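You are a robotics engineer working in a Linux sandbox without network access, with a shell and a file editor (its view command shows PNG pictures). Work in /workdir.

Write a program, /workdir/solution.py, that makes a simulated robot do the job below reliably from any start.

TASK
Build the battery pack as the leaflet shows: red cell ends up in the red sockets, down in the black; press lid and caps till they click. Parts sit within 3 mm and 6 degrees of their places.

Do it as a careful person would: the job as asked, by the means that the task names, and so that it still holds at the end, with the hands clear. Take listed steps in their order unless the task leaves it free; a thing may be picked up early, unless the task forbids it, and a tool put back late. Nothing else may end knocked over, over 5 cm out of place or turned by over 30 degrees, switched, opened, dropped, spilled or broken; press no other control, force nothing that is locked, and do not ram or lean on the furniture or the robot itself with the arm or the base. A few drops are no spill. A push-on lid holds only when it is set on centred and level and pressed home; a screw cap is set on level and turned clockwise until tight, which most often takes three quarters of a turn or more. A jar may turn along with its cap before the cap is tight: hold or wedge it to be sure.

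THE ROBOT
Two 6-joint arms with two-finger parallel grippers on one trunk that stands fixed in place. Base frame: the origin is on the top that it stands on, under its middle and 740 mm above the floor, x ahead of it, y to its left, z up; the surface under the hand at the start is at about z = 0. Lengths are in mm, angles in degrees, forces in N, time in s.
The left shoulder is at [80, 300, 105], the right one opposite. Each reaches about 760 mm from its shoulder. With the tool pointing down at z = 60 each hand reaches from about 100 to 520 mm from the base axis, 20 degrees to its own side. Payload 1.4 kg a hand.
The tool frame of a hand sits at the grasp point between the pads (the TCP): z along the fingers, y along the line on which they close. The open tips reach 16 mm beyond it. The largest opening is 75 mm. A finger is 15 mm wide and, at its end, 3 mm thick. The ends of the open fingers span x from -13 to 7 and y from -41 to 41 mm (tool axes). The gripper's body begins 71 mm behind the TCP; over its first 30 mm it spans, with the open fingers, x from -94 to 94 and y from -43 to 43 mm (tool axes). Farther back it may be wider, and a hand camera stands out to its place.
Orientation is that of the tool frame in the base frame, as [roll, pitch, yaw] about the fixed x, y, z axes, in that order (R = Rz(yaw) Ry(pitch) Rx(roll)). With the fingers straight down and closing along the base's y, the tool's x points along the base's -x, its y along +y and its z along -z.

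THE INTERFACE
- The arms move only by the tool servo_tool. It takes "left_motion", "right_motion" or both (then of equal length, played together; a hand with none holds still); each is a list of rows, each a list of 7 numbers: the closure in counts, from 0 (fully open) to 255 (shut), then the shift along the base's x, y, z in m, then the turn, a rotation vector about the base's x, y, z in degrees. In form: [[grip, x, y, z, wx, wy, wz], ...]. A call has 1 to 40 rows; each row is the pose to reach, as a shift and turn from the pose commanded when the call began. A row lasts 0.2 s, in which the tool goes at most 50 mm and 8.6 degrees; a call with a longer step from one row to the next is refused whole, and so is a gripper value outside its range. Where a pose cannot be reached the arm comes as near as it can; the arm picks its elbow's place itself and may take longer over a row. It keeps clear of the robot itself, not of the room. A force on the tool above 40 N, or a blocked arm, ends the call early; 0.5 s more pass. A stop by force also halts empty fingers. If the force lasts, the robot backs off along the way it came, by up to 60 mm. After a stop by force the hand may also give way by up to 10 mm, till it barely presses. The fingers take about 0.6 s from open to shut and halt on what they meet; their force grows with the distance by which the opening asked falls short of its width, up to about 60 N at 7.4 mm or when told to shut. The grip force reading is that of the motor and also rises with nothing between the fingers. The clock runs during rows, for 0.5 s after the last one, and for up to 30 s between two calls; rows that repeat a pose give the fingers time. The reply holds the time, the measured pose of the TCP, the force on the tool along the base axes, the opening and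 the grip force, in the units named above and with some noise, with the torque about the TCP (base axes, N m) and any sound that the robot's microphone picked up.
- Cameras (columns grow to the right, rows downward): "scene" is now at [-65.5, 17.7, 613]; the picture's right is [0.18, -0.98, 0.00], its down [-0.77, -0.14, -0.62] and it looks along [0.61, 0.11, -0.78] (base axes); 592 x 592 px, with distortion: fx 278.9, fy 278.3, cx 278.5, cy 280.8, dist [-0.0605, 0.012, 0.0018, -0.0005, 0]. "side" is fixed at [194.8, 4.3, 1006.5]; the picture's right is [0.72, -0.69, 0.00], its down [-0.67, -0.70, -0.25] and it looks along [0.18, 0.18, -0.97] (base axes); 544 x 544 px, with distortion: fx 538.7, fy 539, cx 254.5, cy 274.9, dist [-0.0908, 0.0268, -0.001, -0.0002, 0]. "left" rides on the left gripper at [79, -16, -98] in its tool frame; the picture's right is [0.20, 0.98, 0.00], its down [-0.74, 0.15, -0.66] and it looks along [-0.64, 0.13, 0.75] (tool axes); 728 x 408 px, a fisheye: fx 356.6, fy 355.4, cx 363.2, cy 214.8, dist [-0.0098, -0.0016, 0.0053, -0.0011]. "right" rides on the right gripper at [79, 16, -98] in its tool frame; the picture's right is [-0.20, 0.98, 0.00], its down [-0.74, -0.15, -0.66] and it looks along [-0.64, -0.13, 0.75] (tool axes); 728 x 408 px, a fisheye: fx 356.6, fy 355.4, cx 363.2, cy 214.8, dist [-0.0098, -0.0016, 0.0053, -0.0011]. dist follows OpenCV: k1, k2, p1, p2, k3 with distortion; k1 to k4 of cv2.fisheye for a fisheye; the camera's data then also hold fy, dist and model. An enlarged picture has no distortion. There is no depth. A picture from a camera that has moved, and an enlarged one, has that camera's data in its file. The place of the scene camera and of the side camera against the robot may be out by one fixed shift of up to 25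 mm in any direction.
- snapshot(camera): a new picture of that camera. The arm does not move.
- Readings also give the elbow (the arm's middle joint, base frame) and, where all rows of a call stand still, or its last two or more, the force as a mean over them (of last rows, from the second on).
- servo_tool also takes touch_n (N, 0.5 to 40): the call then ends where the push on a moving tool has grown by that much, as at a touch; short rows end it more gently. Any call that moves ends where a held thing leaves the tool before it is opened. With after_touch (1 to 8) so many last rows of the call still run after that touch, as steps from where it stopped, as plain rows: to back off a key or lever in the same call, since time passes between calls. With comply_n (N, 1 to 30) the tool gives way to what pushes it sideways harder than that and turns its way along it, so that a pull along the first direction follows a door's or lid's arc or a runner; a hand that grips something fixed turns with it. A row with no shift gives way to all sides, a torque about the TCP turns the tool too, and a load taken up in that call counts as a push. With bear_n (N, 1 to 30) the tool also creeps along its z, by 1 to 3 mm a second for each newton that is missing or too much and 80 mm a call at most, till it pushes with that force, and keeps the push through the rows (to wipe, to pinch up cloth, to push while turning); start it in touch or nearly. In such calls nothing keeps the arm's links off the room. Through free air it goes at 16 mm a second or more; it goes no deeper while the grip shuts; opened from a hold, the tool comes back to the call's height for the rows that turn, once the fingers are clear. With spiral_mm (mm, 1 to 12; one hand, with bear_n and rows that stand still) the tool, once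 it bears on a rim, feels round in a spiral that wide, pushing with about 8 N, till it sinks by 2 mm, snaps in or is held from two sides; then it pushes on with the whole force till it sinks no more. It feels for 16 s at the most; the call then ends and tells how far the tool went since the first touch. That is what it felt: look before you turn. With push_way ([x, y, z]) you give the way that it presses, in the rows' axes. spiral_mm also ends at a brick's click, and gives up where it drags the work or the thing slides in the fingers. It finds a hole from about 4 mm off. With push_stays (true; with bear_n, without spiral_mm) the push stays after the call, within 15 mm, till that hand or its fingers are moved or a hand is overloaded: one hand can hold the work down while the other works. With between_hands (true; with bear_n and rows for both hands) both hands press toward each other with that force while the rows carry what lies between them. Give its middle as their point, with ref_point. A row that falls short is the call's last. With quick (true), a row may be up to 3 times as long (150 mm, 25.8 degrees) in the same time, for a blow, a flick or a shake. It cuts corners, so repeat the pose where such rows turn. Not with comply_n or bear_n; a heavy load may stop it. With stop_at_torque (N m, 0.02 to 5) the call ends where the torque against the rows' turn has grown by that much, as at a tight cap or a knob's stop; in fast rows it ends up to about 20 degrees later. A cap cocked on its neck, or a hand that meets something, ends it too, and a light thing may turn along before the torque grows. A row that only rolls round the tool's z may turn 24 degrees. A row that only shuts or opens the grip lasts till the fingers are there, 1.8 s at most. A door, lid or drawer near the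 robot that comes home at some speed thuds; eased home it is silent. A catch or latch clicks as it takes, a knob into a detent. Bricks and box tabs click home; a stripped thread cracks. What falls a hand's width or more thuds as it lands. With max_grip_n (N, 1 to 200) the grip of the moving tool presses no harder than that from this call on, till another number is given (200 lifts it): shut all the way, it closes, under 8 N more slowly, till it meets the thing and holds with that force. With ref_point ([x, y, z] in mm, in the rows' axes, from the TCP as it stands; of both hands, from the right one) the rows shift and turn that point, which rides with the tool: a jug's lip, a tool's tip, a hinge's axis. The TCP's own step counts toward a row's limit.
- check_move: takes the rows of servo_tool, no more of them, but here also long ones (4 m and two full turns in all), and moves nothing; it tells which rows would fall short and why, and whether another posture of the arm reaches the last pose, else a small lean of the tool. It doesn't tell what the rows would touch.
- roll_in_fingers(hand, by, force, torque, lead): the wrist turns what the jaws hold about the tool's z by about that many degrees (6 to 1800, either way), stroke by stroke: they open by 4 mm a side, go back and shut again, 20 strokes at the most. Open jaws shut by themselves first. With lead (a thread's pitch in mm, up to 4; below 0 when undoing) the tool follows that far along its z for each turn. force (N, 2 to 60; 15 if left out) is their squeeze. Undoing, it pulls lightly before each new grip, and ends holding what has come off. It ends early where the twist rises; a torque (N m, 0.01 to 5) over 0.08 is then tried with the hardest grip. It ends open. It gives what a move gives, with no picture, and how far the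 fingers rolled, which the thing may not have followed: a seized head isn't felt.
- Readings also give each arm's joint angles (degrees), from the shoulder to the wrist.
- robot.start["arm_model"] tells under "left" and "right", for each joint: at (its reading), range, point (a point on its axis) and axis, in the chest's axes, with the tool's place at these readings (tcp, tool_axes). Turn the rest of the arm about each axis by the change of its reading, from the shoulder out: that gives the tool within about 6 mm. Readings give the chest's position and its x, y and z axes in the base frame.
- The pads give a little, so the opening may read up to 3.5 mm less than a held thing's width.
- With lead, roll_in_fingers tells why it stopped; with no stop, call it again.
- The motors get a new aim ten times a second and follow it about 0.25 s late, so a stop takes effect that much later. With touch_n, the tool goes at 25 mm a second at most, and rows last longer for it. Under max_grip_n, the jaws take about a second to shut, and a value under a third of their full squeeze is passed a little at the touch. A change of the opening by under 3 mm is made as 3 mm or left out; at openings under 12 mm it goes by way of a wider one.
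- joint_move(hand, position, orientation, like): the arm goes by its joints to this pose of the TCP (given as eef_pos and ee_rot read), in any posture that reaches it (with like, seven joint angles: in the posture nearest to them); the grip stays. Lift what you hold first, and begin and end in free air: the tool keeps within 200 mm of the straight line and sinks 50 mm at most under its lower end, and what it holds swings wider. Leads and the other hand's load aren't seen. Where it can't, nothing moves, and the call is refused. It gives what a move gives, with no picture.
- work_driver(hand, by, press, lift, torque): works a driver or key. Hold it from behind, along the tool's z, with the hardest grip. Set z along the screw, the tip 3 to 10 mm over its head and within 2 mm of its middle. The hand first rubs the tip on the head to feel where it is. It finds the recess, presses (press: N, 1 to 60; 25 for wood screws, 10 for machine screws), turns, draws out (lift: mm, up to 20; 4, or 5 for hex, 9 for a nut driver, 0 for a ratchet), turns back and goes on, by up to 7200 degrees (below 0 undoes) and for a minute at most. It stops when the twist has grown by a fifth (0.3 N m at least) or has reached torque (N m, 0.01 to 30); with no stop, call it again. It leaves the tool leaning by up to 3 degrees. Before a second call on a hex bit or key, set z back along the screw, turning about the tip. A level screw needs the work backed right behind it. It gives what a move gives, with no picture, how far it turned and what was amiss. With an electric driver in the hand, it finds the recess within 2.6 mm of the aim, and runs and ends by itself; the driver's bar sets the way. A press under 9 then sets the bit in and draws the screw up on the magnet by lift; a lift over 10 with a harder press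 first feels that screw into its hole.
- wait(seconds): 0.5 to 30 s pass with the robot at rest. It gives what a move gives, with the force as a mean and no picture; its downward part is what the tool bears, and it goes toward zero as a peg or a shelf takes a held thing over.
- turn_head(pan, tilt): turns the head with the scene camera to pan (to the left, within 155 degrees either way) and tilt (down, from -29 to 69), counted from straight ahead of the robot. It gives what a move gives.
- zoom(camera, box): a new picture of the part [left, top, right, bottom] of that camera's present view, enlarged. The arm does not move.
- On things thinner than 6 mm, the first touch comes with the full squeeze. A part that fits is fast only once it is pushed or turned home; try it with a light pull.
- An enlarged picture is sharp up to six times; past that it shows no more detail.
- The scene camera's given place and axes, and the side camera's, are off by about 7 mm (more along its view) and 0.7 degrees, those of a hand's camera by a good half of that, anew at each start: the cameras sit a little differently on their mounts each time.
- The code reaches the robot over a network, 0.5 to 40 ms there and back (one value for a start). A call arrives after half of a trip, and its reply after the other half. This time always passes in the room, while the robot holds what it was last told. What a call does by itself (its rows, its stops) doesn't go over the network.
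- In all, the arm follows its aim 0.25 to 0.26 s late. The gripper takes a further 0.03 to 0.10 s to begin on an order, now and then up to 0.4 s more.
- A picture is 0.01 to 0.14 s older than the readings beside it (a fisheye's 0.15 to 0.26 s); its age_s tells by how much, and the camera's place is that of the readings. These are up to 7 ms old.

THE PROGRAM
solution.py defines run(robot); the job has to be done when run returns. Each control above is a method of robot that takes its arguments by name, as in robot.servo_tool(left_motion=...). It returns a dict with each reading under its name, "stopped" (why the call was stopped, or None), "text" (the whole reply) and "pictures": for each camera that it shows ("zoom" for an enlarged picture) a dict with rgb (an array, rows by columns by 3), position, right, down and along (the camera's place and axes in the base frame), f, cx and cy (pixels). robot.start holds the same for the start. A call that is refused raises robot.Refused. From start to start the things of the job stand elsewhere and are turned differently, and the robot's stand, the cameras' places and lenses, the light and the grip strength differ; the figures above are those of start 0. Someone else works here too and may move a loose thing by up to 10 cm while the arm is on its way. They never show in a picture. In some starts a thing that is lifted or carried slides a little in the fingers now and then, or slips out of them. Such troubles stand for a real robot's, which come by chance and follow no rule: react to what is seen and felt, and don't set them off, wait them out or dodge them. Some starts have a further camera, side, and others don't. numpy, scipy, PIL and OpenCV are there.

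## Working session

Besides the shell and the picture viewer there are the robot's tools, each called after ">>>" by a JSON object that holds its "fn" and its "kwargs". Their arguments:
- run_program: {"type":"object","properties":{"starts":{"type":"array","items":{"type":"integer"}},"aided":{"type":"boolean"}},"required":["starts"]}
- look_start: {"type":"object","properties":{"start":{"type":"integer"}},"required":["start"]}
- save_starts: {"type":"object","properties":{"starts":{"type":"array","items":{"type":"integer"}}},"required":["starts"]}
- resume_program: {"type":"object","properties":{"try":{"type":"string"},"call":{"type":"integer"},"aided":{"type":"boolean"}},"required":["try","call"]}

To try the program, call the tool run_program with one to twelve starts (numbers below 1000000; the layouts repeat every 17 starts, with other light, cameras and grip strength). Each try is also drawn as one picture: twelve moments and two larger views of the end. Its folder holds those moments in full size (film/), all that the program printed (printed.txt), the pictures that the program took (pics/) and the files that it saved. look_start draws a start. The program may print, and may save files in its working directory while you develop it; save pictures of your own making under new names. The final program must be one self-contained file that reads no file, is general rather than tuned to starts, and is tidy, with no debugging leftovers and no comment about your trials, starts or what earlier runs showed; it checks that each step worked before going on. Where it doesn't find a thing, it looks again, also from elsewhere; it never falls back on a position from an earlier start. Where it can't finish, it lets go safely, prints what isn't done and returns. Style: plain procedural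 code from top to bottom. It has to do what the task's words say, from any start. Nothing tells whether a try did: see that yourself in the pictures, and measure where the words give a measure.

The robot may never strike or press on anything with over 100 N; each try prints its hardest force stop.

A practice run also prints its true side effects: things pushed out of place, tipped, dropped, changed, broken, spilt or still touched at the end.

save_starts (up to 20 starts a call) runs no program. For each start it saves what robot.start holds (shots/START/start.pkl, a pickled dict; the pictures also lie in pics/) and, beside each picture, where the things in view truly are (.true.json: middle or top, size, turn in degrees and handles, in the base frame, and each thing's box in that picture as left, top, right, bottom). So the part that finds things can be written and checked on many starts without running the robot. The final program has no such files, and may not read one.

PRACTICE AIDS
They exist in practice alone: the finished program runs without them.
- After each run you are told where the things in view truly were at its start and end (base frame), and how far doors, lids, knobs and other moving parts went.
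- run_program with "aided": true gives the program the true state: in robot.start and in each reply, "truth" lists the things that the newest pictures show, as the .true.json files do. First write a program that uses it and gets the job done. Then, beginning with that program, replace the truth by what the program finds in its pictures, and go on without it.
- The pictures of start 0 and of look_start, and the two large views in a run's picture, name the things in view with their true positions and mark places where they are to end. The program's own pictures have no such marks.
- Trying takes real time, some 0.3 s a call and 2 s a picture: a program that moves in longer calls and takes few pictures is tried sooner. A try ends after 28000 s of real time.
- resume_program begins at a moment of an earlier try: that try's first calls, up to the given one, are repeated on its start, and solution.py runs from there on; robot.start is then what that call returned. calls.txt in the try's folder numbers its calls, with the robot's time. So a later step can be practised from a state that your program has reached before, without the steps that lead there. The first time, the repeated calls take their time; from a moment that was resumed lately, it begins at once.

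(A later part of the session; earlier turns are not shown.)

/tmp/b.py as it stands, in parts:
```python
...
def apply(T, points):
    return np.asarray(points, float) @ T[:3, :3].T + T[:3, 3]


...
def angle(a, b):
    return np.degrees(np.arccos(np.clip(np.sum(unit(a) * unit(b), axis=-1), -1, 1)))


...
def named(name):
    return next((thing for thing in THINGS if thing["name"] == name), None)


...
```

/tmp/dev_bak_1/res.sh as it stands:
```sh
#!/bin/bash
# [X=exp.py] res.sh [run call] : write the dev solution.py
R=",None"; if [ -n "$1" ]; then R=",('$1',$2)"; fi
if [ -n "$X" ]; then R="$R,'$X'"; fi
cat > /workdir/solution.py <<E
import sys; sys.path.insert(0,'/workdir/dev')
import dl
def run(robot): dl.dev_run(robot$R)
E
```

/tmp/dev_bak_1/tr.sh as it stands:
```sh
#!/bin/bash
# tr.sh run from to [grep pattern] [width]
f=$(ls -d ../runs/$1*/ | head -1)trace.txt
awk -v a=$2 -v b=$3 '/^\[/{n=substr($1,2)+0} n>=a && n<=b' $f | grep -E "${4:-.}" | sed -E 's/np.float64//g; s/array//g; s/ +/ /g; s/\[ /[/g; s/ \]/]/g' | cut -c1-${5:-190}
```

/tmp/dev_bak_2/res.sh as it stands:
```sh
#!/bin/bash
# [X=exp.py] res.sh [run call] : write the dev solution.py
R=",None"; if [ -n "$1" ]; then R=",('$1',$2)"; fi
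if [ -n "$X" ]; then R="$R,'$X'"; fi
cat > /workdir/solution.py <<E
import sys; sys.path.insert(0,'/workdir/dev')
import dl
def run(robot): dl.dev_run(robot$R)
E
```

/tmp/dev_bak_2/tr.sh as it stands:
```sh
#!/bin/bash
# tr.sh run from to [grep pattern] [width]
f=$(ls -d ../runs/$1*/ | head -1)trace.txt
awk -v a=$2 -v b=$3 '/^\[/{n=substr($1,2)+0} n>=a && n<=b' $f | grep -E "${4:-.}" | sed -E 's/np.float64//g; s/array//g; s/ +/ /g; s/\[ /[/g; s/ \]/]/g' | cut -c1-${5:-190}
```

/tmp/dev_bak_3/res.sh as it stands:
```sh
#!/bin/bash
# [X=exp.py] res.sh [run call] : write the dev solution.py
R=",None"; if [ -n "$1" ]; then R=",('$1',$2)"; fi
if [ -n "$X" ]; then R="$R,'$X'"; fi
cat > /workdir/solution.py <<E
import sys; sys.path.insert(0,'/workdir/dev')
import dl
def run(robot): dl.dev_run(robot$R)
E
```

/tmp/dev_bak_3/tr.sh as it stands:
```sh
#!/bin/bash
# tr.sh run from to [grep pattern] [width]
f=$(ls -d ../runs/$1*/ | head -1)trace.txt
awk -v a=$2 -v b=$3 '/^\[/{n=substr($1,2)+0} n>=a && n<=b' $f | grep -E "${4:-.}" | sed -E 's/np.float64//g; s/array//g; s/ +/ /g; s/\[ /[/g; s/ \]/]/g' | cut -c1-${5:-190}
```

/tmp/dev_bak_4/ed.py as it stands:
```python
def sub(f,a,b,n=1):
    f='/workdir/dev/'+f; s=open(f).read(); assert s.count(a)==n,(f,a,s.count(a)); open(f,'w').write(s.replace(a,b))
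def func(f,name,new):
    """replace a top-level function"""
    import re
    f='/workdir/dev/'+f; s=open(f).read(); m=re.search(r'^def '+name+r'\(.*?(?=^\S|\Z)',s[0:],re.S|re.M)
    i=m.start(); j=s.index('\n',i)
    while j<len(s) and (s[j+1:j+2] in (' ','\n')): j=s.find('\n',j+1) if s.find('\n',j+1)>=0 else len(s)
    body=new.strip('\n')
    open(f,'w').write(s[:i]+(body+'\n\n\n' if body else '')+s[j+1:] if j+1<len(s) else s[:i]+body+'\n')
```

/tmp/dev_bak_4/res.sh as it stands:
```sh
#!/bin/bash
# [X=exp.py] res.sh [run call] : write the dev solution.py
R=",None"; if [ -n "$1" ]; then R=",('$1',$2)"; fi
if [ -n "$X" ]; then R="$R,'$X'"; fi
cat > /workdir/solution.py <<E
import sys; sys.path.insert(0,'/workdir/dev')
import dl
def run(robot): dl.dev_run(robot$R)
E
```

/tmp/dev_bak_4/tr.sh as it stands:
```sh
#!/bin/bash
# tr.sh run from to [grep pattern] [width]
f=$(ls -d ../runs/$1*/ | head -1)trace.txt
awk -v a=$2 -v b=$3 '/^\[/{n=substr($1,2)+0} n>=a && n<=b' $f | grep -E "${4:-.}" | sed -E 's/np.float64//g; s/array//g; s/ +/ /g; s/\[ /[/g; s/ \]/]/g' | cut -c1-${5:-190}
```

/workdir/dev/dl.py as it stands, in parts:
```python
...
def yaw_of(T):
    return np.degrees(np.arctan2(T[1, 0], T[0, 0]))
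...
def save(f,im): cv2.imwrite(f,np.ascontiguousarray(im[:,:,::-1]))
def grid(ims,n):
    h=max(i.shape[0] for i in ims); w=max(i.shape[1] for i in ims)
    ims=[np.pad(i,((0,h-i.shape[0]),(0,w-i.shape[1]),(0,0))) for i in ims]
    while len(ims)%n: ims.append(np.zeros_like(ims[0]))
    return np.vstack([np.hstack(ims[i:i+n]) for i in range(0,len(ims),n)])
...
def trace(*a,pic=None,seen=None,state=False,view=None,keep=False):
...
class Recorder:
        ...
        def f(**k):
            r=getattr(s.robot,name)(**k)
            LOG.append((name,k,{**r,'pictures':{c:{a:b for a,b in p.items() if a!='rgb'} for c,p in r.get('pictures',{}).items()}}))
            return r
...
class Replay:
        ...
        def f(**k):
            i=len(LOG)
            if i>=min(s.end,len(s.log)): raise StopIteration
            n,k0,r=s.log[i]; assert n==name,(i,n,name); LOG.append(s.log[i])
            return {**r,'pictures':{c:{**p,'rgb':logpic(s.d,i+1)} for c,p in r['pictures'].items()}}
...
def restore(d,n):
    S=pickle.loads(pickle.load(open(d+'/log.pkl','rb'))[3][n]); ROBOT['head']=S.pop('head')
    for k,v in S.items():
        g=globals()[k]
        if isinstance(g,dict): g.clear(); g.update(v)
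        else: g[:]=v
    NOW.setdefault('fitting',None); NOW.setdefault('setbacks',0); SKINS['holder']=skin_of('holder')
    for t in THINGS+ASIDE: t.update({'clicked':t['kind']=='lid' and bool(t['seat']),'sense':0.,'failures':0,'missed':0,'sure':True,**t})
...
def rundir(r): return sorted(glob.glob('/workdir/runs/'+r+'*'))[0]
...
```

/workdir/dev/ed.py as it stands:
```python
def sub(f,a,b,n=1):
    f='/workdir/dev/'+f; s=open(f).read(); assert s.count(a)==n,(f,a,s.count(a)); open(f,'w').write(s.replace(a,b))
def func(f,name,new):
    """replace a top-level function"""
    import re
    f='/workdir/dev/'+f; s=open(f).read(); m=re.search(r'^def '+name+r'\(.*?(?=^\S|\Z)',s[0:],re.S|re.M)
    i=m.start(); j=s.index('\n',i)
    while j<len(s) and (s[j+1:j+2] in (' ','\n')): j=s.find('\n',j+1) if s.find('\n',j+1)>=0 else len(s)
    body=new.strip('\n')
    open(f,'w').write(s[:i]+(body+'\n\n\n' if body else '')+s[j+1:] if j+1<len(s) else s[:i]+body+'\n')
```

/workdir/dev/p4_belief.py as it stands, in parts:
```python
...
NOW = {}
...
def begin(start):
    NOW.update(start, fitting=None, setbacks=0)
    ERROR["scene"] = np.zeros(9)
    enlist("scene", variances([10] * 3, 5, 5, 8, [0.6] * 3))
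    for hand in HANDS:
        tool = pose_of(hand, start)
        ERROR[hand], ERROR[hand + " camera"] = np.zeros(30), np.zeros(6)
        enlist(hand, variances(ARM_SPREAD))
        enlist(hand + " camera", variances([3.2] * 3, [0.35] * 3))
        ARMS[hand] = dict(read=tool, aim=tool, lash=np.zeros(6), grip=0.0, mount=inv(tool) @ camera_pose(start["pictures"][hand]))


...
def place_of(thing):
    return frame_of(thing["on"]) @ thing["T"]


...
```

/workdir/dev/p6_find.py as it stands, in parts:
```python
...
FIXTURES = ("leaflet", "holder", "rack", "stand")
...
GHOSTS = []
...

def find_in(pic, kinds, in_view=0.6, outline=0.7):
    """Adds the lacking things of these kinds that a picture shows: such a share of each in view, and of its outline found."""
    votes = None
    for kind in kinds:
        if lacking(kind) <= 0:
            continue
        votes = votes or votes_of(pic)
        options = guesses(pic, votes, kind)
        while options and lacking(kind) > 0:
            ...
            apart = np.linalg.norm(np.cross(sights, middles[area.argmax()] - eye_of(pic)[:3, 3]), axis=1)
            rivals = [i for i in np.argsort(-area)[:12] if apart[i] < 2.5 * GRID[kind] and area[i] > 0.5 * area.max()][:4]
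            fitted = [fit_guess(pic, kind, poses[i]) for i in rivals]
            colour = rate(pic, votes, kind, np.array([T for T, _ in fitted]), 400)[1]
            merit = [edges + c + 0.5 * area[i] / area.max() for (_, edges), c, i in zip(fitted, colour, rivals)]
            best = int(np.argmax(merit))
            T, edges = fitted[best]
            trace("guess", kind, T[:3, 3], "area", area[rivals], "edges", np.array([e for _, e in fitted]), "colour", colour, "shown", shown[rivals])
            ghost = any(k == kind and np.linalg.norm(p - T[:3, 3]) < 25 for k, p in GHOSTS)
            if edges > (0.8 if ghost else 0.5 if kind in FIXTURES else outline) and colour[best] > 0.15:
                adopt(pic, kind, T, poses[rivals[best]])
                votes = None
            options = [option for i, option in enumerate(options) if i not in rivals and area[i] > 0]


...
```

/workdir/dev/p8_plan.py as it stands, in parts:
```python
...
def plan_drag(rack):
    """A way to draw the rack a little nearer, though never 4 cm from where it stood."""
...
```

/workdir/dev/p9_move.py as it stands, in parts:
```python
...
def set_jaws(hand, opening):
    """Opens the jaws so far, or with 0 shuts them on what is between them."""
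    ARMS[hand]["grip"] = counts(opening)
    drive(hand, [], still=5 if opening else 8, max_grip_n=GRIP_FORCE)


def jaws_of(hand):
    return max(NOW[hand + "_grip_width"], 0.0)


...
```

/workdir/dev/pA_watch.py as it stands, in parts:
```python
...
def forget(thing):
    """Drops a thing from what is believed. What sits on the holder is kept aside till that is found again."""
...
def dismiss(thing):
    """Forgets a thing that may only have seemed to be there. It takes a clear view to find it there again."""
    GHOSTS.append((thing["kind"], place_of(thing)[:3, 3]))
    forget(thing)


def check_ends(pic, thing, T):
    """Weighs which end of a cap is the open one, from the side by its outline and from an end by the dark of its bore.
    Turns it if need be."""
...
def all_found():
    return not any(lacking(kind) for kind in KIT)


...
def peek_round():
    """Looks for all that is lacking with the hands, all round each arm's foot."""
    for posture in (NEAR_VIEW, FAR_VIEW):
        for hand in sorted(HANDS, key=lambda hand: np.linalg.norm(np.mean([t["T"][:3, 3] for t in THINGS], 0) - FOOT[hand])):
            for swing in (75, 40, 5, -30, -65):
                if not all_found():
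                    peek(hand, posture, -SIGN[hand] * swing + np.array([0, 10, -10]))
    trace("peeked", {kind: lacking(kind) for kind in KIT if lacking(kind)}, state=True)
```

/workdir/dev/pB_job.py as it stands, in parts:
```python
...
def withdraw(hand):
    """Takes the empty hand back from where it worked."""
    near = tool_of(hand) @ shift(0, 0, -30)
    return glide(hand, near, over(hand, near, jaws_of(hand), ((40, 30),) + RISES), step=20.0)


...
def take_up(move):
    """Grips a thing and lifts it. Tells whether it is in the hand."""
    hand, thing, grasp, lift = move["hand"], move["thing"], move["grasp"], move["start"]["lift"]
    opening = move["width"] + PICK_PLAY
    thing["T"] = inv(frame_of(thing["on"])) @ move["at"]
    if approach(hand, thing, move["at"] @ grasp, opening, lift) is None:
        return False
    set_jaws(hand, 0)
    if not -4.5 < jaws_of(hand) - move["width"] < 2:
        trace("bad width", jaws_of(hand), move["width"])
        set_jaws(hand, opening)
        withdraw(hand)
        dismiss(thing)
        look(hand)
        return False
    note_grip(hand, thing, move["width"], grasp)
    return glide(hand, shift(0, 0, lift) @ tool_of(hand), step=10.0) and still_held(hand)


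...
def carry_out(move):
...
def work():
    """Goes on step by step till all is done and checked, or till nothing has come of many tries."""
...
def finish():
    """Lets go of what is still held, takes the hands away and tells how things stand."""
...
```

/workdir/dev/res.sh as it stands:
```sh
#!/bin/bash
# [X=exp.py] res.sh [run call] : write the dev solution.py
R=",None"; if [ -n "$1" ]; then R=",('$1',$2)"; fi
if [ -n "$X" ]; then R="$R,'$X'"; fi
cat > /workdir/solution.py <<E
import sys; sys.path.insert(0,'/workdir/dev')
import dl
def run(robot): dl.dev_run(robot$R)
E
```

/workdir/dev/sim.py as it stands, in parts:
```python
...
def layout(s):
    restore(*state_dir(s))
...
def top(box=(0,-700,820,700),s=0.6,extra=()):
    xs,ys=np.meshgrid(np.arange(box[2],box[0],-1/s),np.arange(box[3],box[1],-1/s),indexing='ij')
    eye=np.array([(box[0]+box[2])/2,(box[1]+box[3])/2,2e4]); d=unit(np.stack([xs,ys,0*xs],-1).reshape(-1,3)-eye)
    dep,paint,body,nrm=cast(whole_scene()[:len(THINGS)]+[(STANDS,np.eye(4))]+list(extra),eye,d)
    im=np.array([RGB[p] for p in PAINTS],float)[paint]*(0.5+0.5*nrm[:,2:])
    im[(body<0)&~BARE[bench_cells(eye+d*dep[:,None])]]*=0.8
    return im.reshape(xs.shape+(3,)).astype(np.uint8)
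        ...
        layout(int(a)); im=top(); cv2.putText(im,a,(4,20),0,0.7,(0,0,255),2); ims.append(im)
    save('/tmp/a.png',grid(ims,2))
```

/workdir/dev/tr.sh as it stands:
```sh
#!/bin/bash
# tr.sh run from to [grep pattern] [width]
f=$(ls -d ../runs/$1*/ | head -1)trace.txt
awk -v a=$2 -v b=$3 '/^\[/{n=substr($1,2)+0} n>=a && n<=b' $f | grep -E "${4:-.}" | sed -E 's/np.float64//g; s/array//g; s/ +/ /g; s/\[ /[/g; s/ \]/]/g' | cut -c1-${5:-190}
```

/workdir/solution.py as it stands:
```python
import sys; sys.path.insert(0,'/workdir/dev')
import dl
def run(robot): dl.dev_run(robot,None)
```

```bash
cd /workdir/dev; python - <<'E'
from ed import *
sub('pB_job.py','''        trace("bad width", jaws_of(hand), move["width"])
        set_jaws(hand, opening)
        withdraw(hand)
        dismiss(thing)
''','''        trace("bad width", jaws_of(hand), move["width"])
        drop = dismiss if jaws_of(hand) < 1 else forget
        set_jaws(hand, opening)
        withdraw(hand)
        drop(thing)
''')
E
cat > x2.py <<'E'
m=plan_drag(named('rack')); carry_out(m)
_o=open_seats
def open_seats():
    s=_o(); return s if s and s[0]['kind']=='cell' else []
work(); finish()
E
X=x2.py ./res.sh 034_start410 322; cat ../solution.py
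```

```text
import sys; sys.path.insert(0,'/workdir/dev')
import dl
def run(robot): dl.dev_run(robot,('034_start410',322),'x2.py')
```

>>> {"fn": "resume_program", "kwargs": {"try": "034_start410", "call": 322, "aided": true}}

```text
start 410: the program ran to its end; ended at 781 s after 102 calls; force stops 0; side effects: none; picture: runs/035_start410/film.png
truly, at the start (base frame, mm): cell holder middle [357.0, 261.0, 48.0], turned 41.0 degrees; pack cell middle [687.0, 512.0, 33.0], turned -96.0 degrees; pack cell middle [511.0, 342.0, 33.0], turned -5.0 degrees; pack cell middle [421.0, 450.0, 33.0], turned 39.0 degrees; pack cell middle [341.0, 445.0, 33.0], turned 5.0 degrees; pack cell middle [763.0, 368.0, 38.0], turned -137.0 degrees; pack cell middle [709.0, 372.0, 38.0], turned -137.0 degrees; pack cell middle [683.0, 348.0, 38.0], turned -137.0 degrees; pack cell middle [684.0, 294.0, 38.0], turned -137.0 degrees; contact bridge middle [614.0, 212.0, 12.0], turned -65.0 degrees; contact bridge middle [383.0, 162.0, 12.0], turned -38.0 degrees; contact bridge middle [316.0, -134.0, 12.0], turned 95.0 degrees; contact bridge middle [208.0, 102.0, 12.0], turned 22.0 degrees; balancer board middle [494.0, 165.0, 7.0], turned -52.0 degrees; pack lid middle [231.0, 336.0, 5.0], turned 32.0 degrees; red terminal cap middle [249.0, -61.0, 9.0], turned 76.0 degrees
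truly, at the end (base frame, mm): cell holder middle [357.0, 261.0, 48.0], turned 41.0 degrees; pack cell middle [356.0, 236.0, 40.0], turned -144.0 degrees; pack cell middle [382.0, 259.0, 40.0], turned 30.0 degrees; pack cell middle [306.0, 241.0, 40.0], turned -87.0 degrees; pack cell middle [408.0, 280.0, 40.0], turned 122.0 degrees; pack cell middle [330.0, 214.0, 40.0], turned -125.0 degrees; pack cell middle [332.0, 263.0, 40.0], turned 158.0 degrees; pack cell middle [358.0, 285.0, 40.0], turned -97.0 degrees; pack cell middle [384.0, 308.0, 40.0], turned -122.0 degrees; contact bridge middle [614.0, 212.0, 12.0], turned -65.0 degrees; contact bridge middle [383.0, 162.0, 12.0], turned -38.0 degrees; contact bridge middle [316.0, -134.0, 12.0], turned 95.0 degrees; contact bridge middle [208.0, 102.0, 12.0], turned 22.0 degrees; balancer board middle [494.0, 165.0, 7.0], turned -52.0 degrees; pack lid middle [231.0, 336.0, 5.0], turned 32.0 degrees; red terminal cap middle [249.0, -61.0, 9.0], turned 76.0 degrees
Not done: bridge at (-51, 0); bridge at (-17, 0); bridge at (17, 0); bridge at (51, 0); board at (108, 0); lid at (0, 0); red cap at (-107, -18); black cap at (-107, 18).
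calls 424 real 217 clock 781.0
```

```bash
cd /workdir/dev; ./tr.sh 035_start410 322 385 'MOVE|dragging|TRUTH|forget|adopt|after shove|sight rack|not ' 190 | head -50
```

```text
[322] MOVE left rack None [714.97 349.55 0.47] slide [-34. 0. 0.] tilt 45
[326] sight rack share 0.93 count 241 surprise 6 spread 1.4 [1.81 0.04 0.36 -0.23 -0.09 0.03]
[328] sight rack share 0.91 count 240 surprise 1 spread 0.8 [0.05 0.42 -0.04 -0.09 0.04 0.01]
[330] sight rack share 0.88 count 225 surprise 1 spread 0.7 [0.15 0.26 -0.1 0.01 -0.01 0.03]
 TRUTH 
[336] dragging [-3.93 1.09 -2.02] rack
 TRUTH 
[337] dragging [2.09 1.67 -1.74] rack
 TRUTH cell 3 err [9.4 1.9 -0.9] true [755.0, 366.0, 38.0] tilt 180
[338] dragging [0.98 1.26 -1.6] rack
 TRUTH cell 3 err [26.4 1.9 -0.9] true [738.0, 366.0, 38.0] tilt 180
[340] forget cell 3 [769.35 372.13 37.12]
[340] forget rack [714.96 349.72 0.42]
[341] adopt rack [689.72 350.67 0.13] 0.83 251 None
[341] adopt cell 3 [745.75 369.93 37.61] 0.95 76 None
[341] after shove rack
 TRUTH 
[341] MOVE left cell 3 None [745.75 369.93 37.61] -> None [135. -105. 9.05] tilt 71 20 grasp [11.75 0. -31.28]
[347] sight rack share 0.89 count 230 surprise 2 spread 1.1 [-0.66 0.99 0.6 0.08 -0.01 -0.19]
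[349] sight rack share 0.86 count 236 surprise 1 spread 0.7 [-0.36 0.27 -0.05 0.1 0.03 -0.27]
 TRUTH cell 3 err [2.9 -0.7 -0.7] true [738.0, 366.0, 38.0] tilt 180
[356] MOVE left cell 3 left [745.63 372.1 62.54] -> None [135. -105. 9.05] tilt 70 20 grasp [11.86 -0.01 -29.47]
 TRUTH cell 3 err [-0.9 0.8 -1.2] true [131.0, -110.0, 13.0] tilt 90
 TRUTH cell 3 err [0.3 -0.1 -0.2] true [130.0, -109.0, 9.0] tilt 90
[375] MOVE right cell 3 None [134.8 -104.73 8.82] -> cell at (-51, -18) [334.51 218.48 39.54] tilt 30 60 grasp [-10.83 0. 29.25]
```

```bash
cd /workdir/dev; cat > x3.py <<'E'
t=named('black_cap'); t['T'][:2,3]=[-90,32]; t['sure']=True; GHOSTS.clear()
work(); finish()
E
X=x3.py ./res.sh 034_start402 717; tail -n +44 /tmp/t43a.txt | cut -c1-260
```

```text
1043 6 all 129 (slide bridge [-155.  -41.]) (slide bridge [-25. -25.]) FAIL board at (108, 0) [528, 557] [(383, '', 'pick')] (slide red_cap [-61. -35.]) (slide red_cap [-139.  -80.])
1044 7 holder[-14. -39.] 10 
1045 8 all 14 
1046 9 holder[-45.  22.] 22 
1047 10 all 15 
1048 11 holder[-38.  43.] 22 (slide board [-155.  -41.])
1049 12 all 122 (slide bridge [-64. -64.]) (slide bridge [ -63. -108.]) (slide board [ -9. -34.]) (slide board [-25. -25.]) (slide red_cap [-25. -25.]) (slide red_cap [-35.   0.]) (slide red_cap [ -0. -35.]) (slide red_cap [ -80. -139.]) (slide black_cap [-155
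1050 13 holder[ 40. -51.] 67 (slide bridge [-60.   0.]) (slide red_cap [-155.   41.])
1051 14 all 19 
1052 15 holder[-26.  40.] 13 
1053 16 all 68 FAIL bridge at (51, 0) [230, 560] [(263, '', '')]
1054 0 holder[  4. -60.] 19 
1055 1 all 15 
1056 2 holder[ 40. -13.] 22 
1057 3 all 14 
1058 4 holder[43. 37.] 24 
1059 5 all 22 FAIL board at (108, 0) [405, 696] [(234, '', '')] (slide lid [78. 45.])
1060 6 holder[-55.   4.] 60 (slide bridge [-139.  -80.]) (slide red_cap [-139.   80.])
1061 7 all 15 
1062 8 holder[-58.  37.] 13 
1063 9 all 21 
1064 10 holder[ 1. 53.] 40 FAIL red cap at (-107, -18) [506, 589] [(321, '', 'pick')]
1065 11 all 23 
1066 12 holder[39.  8.] 144 (slide bridge [-52. -30.]) (slide bridge [-42.  42.]) (slide red_cap [ -0. -35.]) (slide red_cap [23. 87.]) (slide red_cap [ 0. 35.]) (slide red_cap [ 9. 34.]) (slide red_cap [18. 30.]) (slide red_cap [-35.   0.]) (slide red_cap [-2
```

>>> {"fn": "resume_program", "kwargs": {"try": "034_start402", "call": 717, "aided": true}}

```text
start 402: the program ran to its end; ended at 1425 s after 90 calls; force stops 0; side effects: none; picture: runs/036_start402/film.png
truly, at the start (base frame, mm): cell holder middle [387.0, -267.0, 48.0], turned -46.0 degrees; pack cell middle [192.0, -382.0, 33.0], turned -9.0 degrees; pack cell middle [466.0, -226.0, 33.0], turned 140.0 degrees; pack cell middle [178.0, -204.0, 33.0], turned -1.0 degrees; pack cell middle [264.0, 13.0, 33.0], turned -69.0 degrees; pack cell middle [185.0, 8.0, 38.0], turned -55.0 degrees; pack cell middle [173.0, -45.0, 38.0], turned -55.0 degrees; pack cell middle [194.0, -74.0, 38.0], turned -55.0 degrees; pack cell middle [248.0, -80.0, 38.0], turned -55.0 degrees; contact bridge middle [560.0, -631.0, 12.0], turned -166.0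 degrees; contact bridge middle [517.0, -391.0, 12.0], turned 103.0 degrees; contact bridge middle [452.0, -481.0, 12.0], turned -159.0 degrees; contact bridge middle [704.0, -480.0, 12.0], turned -88.0 degrees; balancer board middle [638.0, -376.0, 7.0], turned -65.0 degrees; pack lid middle [261.0, -320.0, 5.0], turned -45.0 degrees; red terminal cap middle [480.0, -164.0, 9.0], turned 36.0 degrees
truly, at the end (base frame, mm): cell holder middle [387.0, -267.0, 48.0], turned -46.0 degrees; pack cell middle [362.0, -267.0, 40.0], turned 19.0 degrees; pack cell middle [385.0, -291.0, 40.0], turned 95.0 degrees; pack cell middle [338.0, -243.0, 40.0], turned -49.0 degrees; pack cell middle [409.0, -316.0, 40.0], turned -162.0 degrees; pack cell middle [435.0, -291.0, 40.0], turned 87.0 degrees; pack cell middle [387.0, -242.0, 40.0], turned 166.0 degrees; pack cell middle [364.0, -218.0, 40.0], turned -166.0 degrees; pack cell middle [411.0, -266.0, 40.0], turned -151.0 degrees; contact bridge middle [374.0, -255.0, 75.0], turned -46.0 degrees; contact bridge middle [399.0, -279.0, 75.0], turned 134.0 degrees; contact bridge middle [422.0, -304.0, 75.0], turned -45.0 degrees; contact bridge middle [351.0, -231.0, 75.0], turned -46.0 degrees; balancer board middle [463.0, -345.0, 35.0], turned -46.0 degrees; pack lid middle [387.0, -267.0, 92.0], turned -46.0 degrees; red terminal cap middle [299.0, -203.0, 36.0], turned 74.0 degrees
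The pack is built.
calls 807 real 222 clock 1424.6
```

```bash
cd /workdir/dev; ./tr.sh 036_start402 717 760 'MOVE|forget|adopt|survey|peeked|guess black' 170 | head -40; tail -n 2 /tmp/t43a.txt | cut -c1-400
```

```text
[717] MOVE left black_cap None [-90. 32. 8.92] -> black cap at (-107, 18) [314.33 -182.13 37.06] tilt 44 45 grasp [8.84 0. 11.84]
[725] forget black_cap [-90.09 32.11 8.92]
[725] guess black_cap [-122.49 -359.28 8.81] area [341.8 341.27 338.81 338.22] edges [0.2 0.27 0.26 0.19] colour [0.89 0.9 0.89 0.88] shown [1. 1. 1. 1.]
[725] guess black_cap [-119.45 -383.81 11.03] area [226.93 224.32 223.75 221.36] edges [0.23 0.32 0.3 0.25] colour [0.93 0.92 0.9 0.91] shown [1. 1. 1. 1.]
[725] guess black_cap [-194.29 -269.62 11.05] area [222.05 217.81 208.08] edges [0.09 0.21 0.14] colour [0.9 0.88 0.87] shown [1. 1. 1.]
[725] guess black_cap [-121.62 -342.12 11.8] area [215.21] edges [0.26] colour [0.89] shown [1.]
[725] guess black_cap [-122.49 -359.28 8.81] area [341.8 341.27 338.81 338.22] edges [0.2 0.27 0.26 0.19] colour [0.89 0.9 0.89 0.88] shown [1. 1. 1. 1.]
[725] guess black_cap [-119.45 -383.81 11.03] area [226.93 224.32 223.75 221.36] edges [0.23 0.32 0.3 0.25] colour [0.93 0.92 0.9 0.91] shown [1. 1. 1. 1.]
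[725] guess black_cap [-194.29 -269.62 11.05] area [222.05 217.81 208.08] edges [0.09 0.21 0.14] colour [0.9 0.88 0.87] shown [1. 1. 1.]
[725] guess black_cap [-121.62 -342.12 11.8] area [215.21] edges [0.26] colour [0.89] shown [1.]
[731] guess black_cap [-106.73 36.4 9.05] area [202.12 175.62 150.44] edges [0.55 0.45 0.64] colour [0.8 0.8 0.84] shown [0.72 0.63 0.63]
[731] guess black_cap [-109.47 37.59 11.04] area [98.89 89.51 84.54] edges [0.07 0.15 0.11] colour [0.78 0.82 0.81] shown [0.72 0.71 0.63]
[731] guess black_cap [-93.78 32.19 11.03] area [78.85] edges [0.14] colour [0.79] shown [0.66]
[732] guess black_cap [607.04 143.45 9.24] area [199.61] edges [0.26] colour [0.73] shown [1.]
[732] guess black_cap [643.29 96.42 11.01] area [166.4 163.69] edges [0. 0.] colour [0.68 0.64] shown [1. 1.]
[732] guess black_cap [632.31 106.64 10.99] area [149.61 118.35] edges [0. 0.] colour [0.56 0.46] shown [1. 1.]
[732] guess black_cap [614.13 127.8 11.01] area [124.29 102.43] edges [0. 0.01] colour [0.42 0.44] shown [1. 1.]
[732] guess black_cap [620.35 114.29 10.97] area [92.22] edges [0.] colour [0.3] shown [1.]
[732] guess black_cap [549.59 201.65 9.23] area [82.72] edges [0.26] colour [0.04] shown [1.]
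[732] guess black_cap [596.87 142.96 11.03] area [67.33] edges [0.] colour [0.26] shown [1.]
[732] guess black_cap [-106.73 36.4 9.05] area [202.12 175.62 150.44 148.58] edges [0.55 0.45 0.64 0.28] colour [0.8 0.8 0.84 0.73] shown [0.72 0.63 0.63 0.59]
[732] adopt black_cap [-102.17 34.39 9.05] 0.46 34 None
[732] survey {}
[732] peeked {}
[736] forget black_cap [-102.18 34.38 9.05]
[736] guess black_cap [-125.8 339.04 7.83] area [279.27 268.99 251.35 179.61] edges [0.12 0.09 0.06 0.04] colour [0.54 0.59 0.73 0.72] shown [0.98 0.85 0.87 0.93]
[736] guess black_cap [-144.82 356.17 11.34] area [248.94 184.18 175.58 172.74] edges [0.14 0.03 0.03 0.03] colour [0.47 0.79 0.75 0.72] shown [0.96 0.84 0.82 0.82]
[736] guess black_cap [-127.44 337.88 9.82] area [179.48 166.42 165.81] edges [0.09 0.04 0.03] colour [0.65 0.57 0.7] shown [0.92 0.84 0.84]
[736] guess black_cap [-144.56 356.9 9.49] area [169.04] edges [0.04] colour [0.79] shown [0.74]
[736] guess black_cap [-125.8 339.04 7.83] area [279.27 268.99 251.35 179.61] edges [0.12 0.09 0.06 0.04] colour [0.54 0.59 0.73 0.72] shown [0.98 0.85 0.87 0.93]
[736] guess black_cap [-144.82 356.17 11.34] area [248.94 184.18 175.58 172.74] edges [0.14 0.03 0.03 0.03] colour [0.47 0.79 0.75 0.72] shown [0.96 0.84 0.82 0.82]
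[736] guess black_cap [-127.44 337.88 9.82] area [179.48 166.42 165.81] edges [0.09 0.04 0.03] colour [0.65 0.57 0.7] shown [0.92 0.84 0.84]
[736] guess black_cap [-144.56 356.9 9.49] area [169.04] edges [0.04] colour [0.79] shown [0.74]
[736] forget black_cap [-102.18 34.38 9.05]
[742] guess black_cap [-105.24 35.31 9.06] area [206.62 179.39 169.81 104.84] edges [0.51 0.48 0.48 0.13] colour [0.81 0.78 0.8 0.82] shown [0.73 0.74 0.67 0.81]
[742] guess black_cap [-110.31 37.73 11.03] area [94.24 86.21] edges [0.14 0.1] colour [0.81 0.78] shown [0.69 0.63]
[742] guess black_cap [-94.45 32.27 11.03] area [81.4 80.61] edges [0.12 0.14] colour [0.79 0.8] shown [0.61 0.66]
[743] guess black_cap [606.57 143.9 9.23] area [201.35] edges [0.24] colour [0.69] shown [1.]
[743] guess black_cap [643.23 96.18 11.] area [162.09 148.35] edges [0. 0.] colour [0.65 0.58] shown [1. 1.]
[743] guess black_cap [631.6 107.23 10.98] area [141.94 109.5] edges [0. 0.] colour [0.53 0.43] shown [1. 1.]
1066 12 holder[39.  8.] 144 (slide bridge [-52. -30.]) (slide bridge [-42.  42.]) (slide red_cap [ -0. -35.]) (slide red_cap [23. 87.]) (slide red_cap [ 0. 35.]) (slide red_cap [ 9. 34.]) (slide red_cap [18. 30.]) (slide red_cap [-35.   0.]) (slide red_cap [-23. -87.]) FAILloop red cap at (-107, -18) [371, 431] [(595, '', '')] (slide black_cap [-125.    0.])
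1067 13 all 46 (slide bridge [-121.  -32.]) (slide red_cap [-139.   80.])
```

```bash
cd /workdir/dev; ./tr.sh 036_start402 736 780 'MOVE|forget|adopt|survey|peeked' 170 | head -20; grep -h "adopt black_cap" ../runs/03[24]_*/trace.txt | awk '{$1="";print}' | cut -c1-70; grep -n "STANDS" p2_shapes.py; sed -n '/^STANDS/,/^$/p' p2_shapes.py; python - <<'E'
from dl import *
d=rundir('036_start402')
import glob
print([f.split('/')[-1] for f in sorted(glob.glob(d+'/pics/*.png'))][-45:])
E
```

```text
[736] forget black_cap [-102.18 34.38 9.05]
[736] forget black_cap [-102.18 34.38 9.05]
[749] adopt black_cap [258.71 -489.07 9.05] 0.92 63 None
[749] survey {}
[749] peeked {}
[749] MOVE right black_cap None [258.71 -489.07 9.05] -> black cap at (-107, 18) [314.29 -182.05 37.07] tilt 48 42 grasp [8.36 0. 12.29]
[761] MOVE right black_cap right [259.26 -488.64 19.91] -> black cap at (-107, 18) [314.28 -182.05 37.08] tilt 131 42 grasp [7.74 0.02 11.85]
 adopt black_cap [ 276.86 -482.37 9.05] 0.83 40 None
 adopt black_cap [603.93 211.51 9.05] 0.81 52 None
 adopt black_cap [456.56 211.06 9.05] 0.77 54 None
 adopt black_cap [ 646.33 -408.87 9.04] 0.81 50 None
 adopt black_cap [153.56 35.72 9.04] 0.95 52 None
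 adopt black_cap [338.05 164.42 9.04] 0.91 54 None
 adopt black_cap [51.9 6.23 9.05] 0.74 23 None
 adopt black_cap [240.96 311.78 9.05] 0.8 49 None
 adopt black_cap [140.25 91.53 9.04] 0.89 53 None
 adopt black_cap [ 385.01 -160.3 9.04] 0.89 50 None
 adopt black_cap [376.82 -97.44 9.05] 0.96 50 None
 adopt black_cap [310.01 57.86 9.04] 0.94 51 None
 adopt black_cap [201.28 34.37 9.04] 0.91 48 None
 adopt black_cap [ 326.62 -110.96 9.05] 0.87 54 None
 adopt black_cap [ 483.68 -208.25 9.05] 0.79 46 None
 adopt black_cap [-90.53 32.14 9.05] 0.51 32 None
 adopt black_cap [ 260.76 -489.4 9.05] 0.86 62 None
 adopt black_cap [314.44 53.97 9.04] 0.92 52 None
 adopt black_cap [ 278.22 -478.6 9.05] 0.95 38 None
 adopt black_cap [598.33 217.03 9.05] 0.82 50 None
 adopt black_cap [457.75 212.33 9.04] 0.82 53 None
 adopt black_cap [ 641.97 -408.22 9.05] 0.83 51 None
 adopt black_cap [151.85 30.76 9.05] 0.95 55 None
 adopt black_cap [325.92 167.35 9.04] 0.84 51 None
 adopt black_cap [246.1 317.03 9.05] 0.79 52 None
 adopt black_cap [ 372.63 -156.59 9.04] 0.91 60 None
 adopt black_cap [376.25 -86.65 9.04] 0.84 45 None
 adopt black_cap [307.91 55.01 9.04] 0.94 50 None
 adopt black_cap [204.4 7.37 9.04] 0.93 52 None
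169:STANDS = shape([rod("any", (0, 0, 0), (0, 0, 12), 58), box("any", (-32, 32), (-32, 32), (0, 60)),
STANDS = shape([rod("any", (0, 0, 0), (0, 0, 12), 58), box("any", (-32, 32), (-32, 32), (0, 60)),
                rod("any", (0, 0, 30), (-130, 0, 560), 18)]
               + [box("any", (24, 96), (y - 101, y + 101), (0, 20)) for y in (-300, 300)]
               + [rod("any", (60, y, 0), (60, y, 75), 40) for y in (-300, 300)])
['777_right.png', '785_left.png', '791_scene.png', '792_zoom.png', '793_zoom.png', '797_left.png', '802_scene.png', '803_zoom.png', '804_zoom.png', '806_scene.png', '807_zoom.png', '808_zoom.png', '809_zoom.png', '810_zoom.png', '814_right.png', '816_right.png', '818_right.png', '826_right.png', '829_right.png', '830_zoom.png', '832_right.png', '833_zoom.png', '842_right.png', '843_zoom.png', '846_right.png', '849_right.png', '852_right.png', '854_right.png', '865_right.png', '869_zoom.png']
```

```bash
cd /workdir/dev; python - <<'E'
from ed import *
sub('p6_find.py','''            ghost = any(k == kind and np.linalg.norm(p - T[:3, 3]) < 25 for k, p in GHOSTS)
            if edges > (0.8 if ghost else 0.5 if kind in FIXTURES else outline) and colour[best] > 0.15:
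''','''            if edges > outline_needed(kind, T, outline) and colour[best] > 0.15:
''')
sub('p6_find.py','''def find_in(pic, kinds,''','''def outline_needed(kind, T, usual):
    """The share of its outline that a find has to show: more where one has proved false, and for the black cap,
    for which any dark spot may pass."""
    if NOW["wary"] and any(k == kind and np.linalg.norm(p - T[:3, 3]) < 25 for k, p in GHOSTS):
        return 0.8
    return 0.5 if kind in FIXTURES else 0.7 if NOW["wary"] and kind == "black_cap" else usual


def find_in(pic, kinds,''')
sub('p4_belief.py','fitting=None, setbacks=0)','fitting=None, setbacks=0, wary=True)')
sub('pA_watch.py','''    GHOSTS.append((thing["kind"], place_of(thing)[:3, 3]))
    forget(thing)


def check_ends''','''    GHOSTS.append((thing["kind"], place_of(thing)[:3, 3]))
    NOW["wary"] = True
    forget(thing)


def check_ends''')
sub('pB_job.py','''    if not all_found():
        GHOSTS.clear()
''','''    NOW["wary"] = all_found()
''')
sub('dl.py',"NOW.setdefault('setbacks',0);","NOW.setdefault('setbacks',0); NOW.setdefault('wary',True);")
E
cat > t45.py <<'E'
from sim import *
for s in range(17):
    layout(s); H=place_of(named('holder')); out=[]
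    for nm,p in (('mid',(0,0,0)),('red',(-107,-18,0)),('black',(-107,18,0)),('slot',(108,0,0))):
        P=apply(H,p); d=[np.linalg.norm((P-FOOT[h])[:2]) for h in HANDS]; h=HANDS[np.argmin(d)]
        out.append(f"{nm} {min(d):.0f}/{max(d):.0f} a{angle(H[:3,0]*np.sign(p[0] or 1),(P-FOOT[h])*[1,1,0]):.0f}")
    print(s,H[:2,3].round(),round(np.linalg.norm(H[:2,3])),round(yaw_of(H)),' | '.join(out))
E
export OMP_NUM_THREADS=1; python t45.py
```

```text
0 [366. 171.] 404 116 mid 332/562 a139 | red 428/532 a33 | black 409/498 a29 | slot 260/624 a123
1 [371.  60.] 375 -30 mid 392/476 a8 | red 291/449 a166 | black 284/485 a173 | slot 499/508 a6
2 [361. 264.] 447 41 mid 303/639 a47 | red 260/534 a112 | black 228/549 a116 | slot 385/741 a36
3 [381. 185.] 424 -136 mid 341/582 a117 | red 387/690 a48 | black 414/684 a51 | slot 309/477 a98
4 [416. 224.] 473 90 mid 364/634 a102 | red 416/560 a64 | black 384/537 a62 | slot 358/726 a85
5 [425. 248.] 492 37 mid 368/658 a45 | red 318/551 a119 | black 287/566 a123 | slot 452/760 a35
6 [371.  25.] 372 5 mid 415/450 a47 | red 362/366 a130 | black 335/390 a122 | slot 496/536 a38
7 [450. 174.] 482 -79 mid 409/614 a61 | red 352/674 a105 | black 386/699 a104 | slot 472/552 a49
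8 [377. 222.] 438 -142 mid 326/611 a128 | red 390/718 a38 | black 413/707 a42 | slot 273/511 a110
9 [ 369. -242.] 441 -45 mid 314/624 a56 | red 251/527 a106 | black 286/516 a104 | slot 385/729 a42
10 [408.  53.] 412 135 mid 427/496 a171 | red 525/535 a78 | black 490/531 a77 | slot 321/508 a168
11 [ 381. -267.] 465 -45 mid 323/652 a51 | red 252/555 a112 | black 286/544 a109 | slot 399/757 a39
12 [393.  40.] 395 0 mid 423/476 a38 | red 359/393 a129 | black 332/423 a133 | slot 512/557 a31
13 [ 367. -240.] 439 -44 mid 313/621 a55 | red 250/525 a107 | black 284/513 a105 | slot 385/725 a42
14 [380. 196.] 428 -137 mid 336/590 a119 | red 386/699 a46 | black 412/691 a49 | slot 300/486 a100
15 [280. 347.] 445 146 mid 225/683 a134 | red 318/680 a35 | black 299/645 a29 | slot 169/720 a106
16 [351. 247.] 430 -129 mid 296/620 a118 | red 347/728 a44 | black 373/723 a48 | slot 263/514 a97
```

```bash
cd /workdir/dev; cat > t46.py <<'E'
from sim import *
ims=[]
for a in range(17):
    layout(a); im=top((-60,-720,860,720),0.31); cv2.putText(im,str(a),(4,20),0,0.7,(0,0,255),2); ims.append(im)
save('/tmp/a.png',grid(ims,4))
E
export OMP_NUM_THREADS=1; python t46.py
```

```text
(no output)
```

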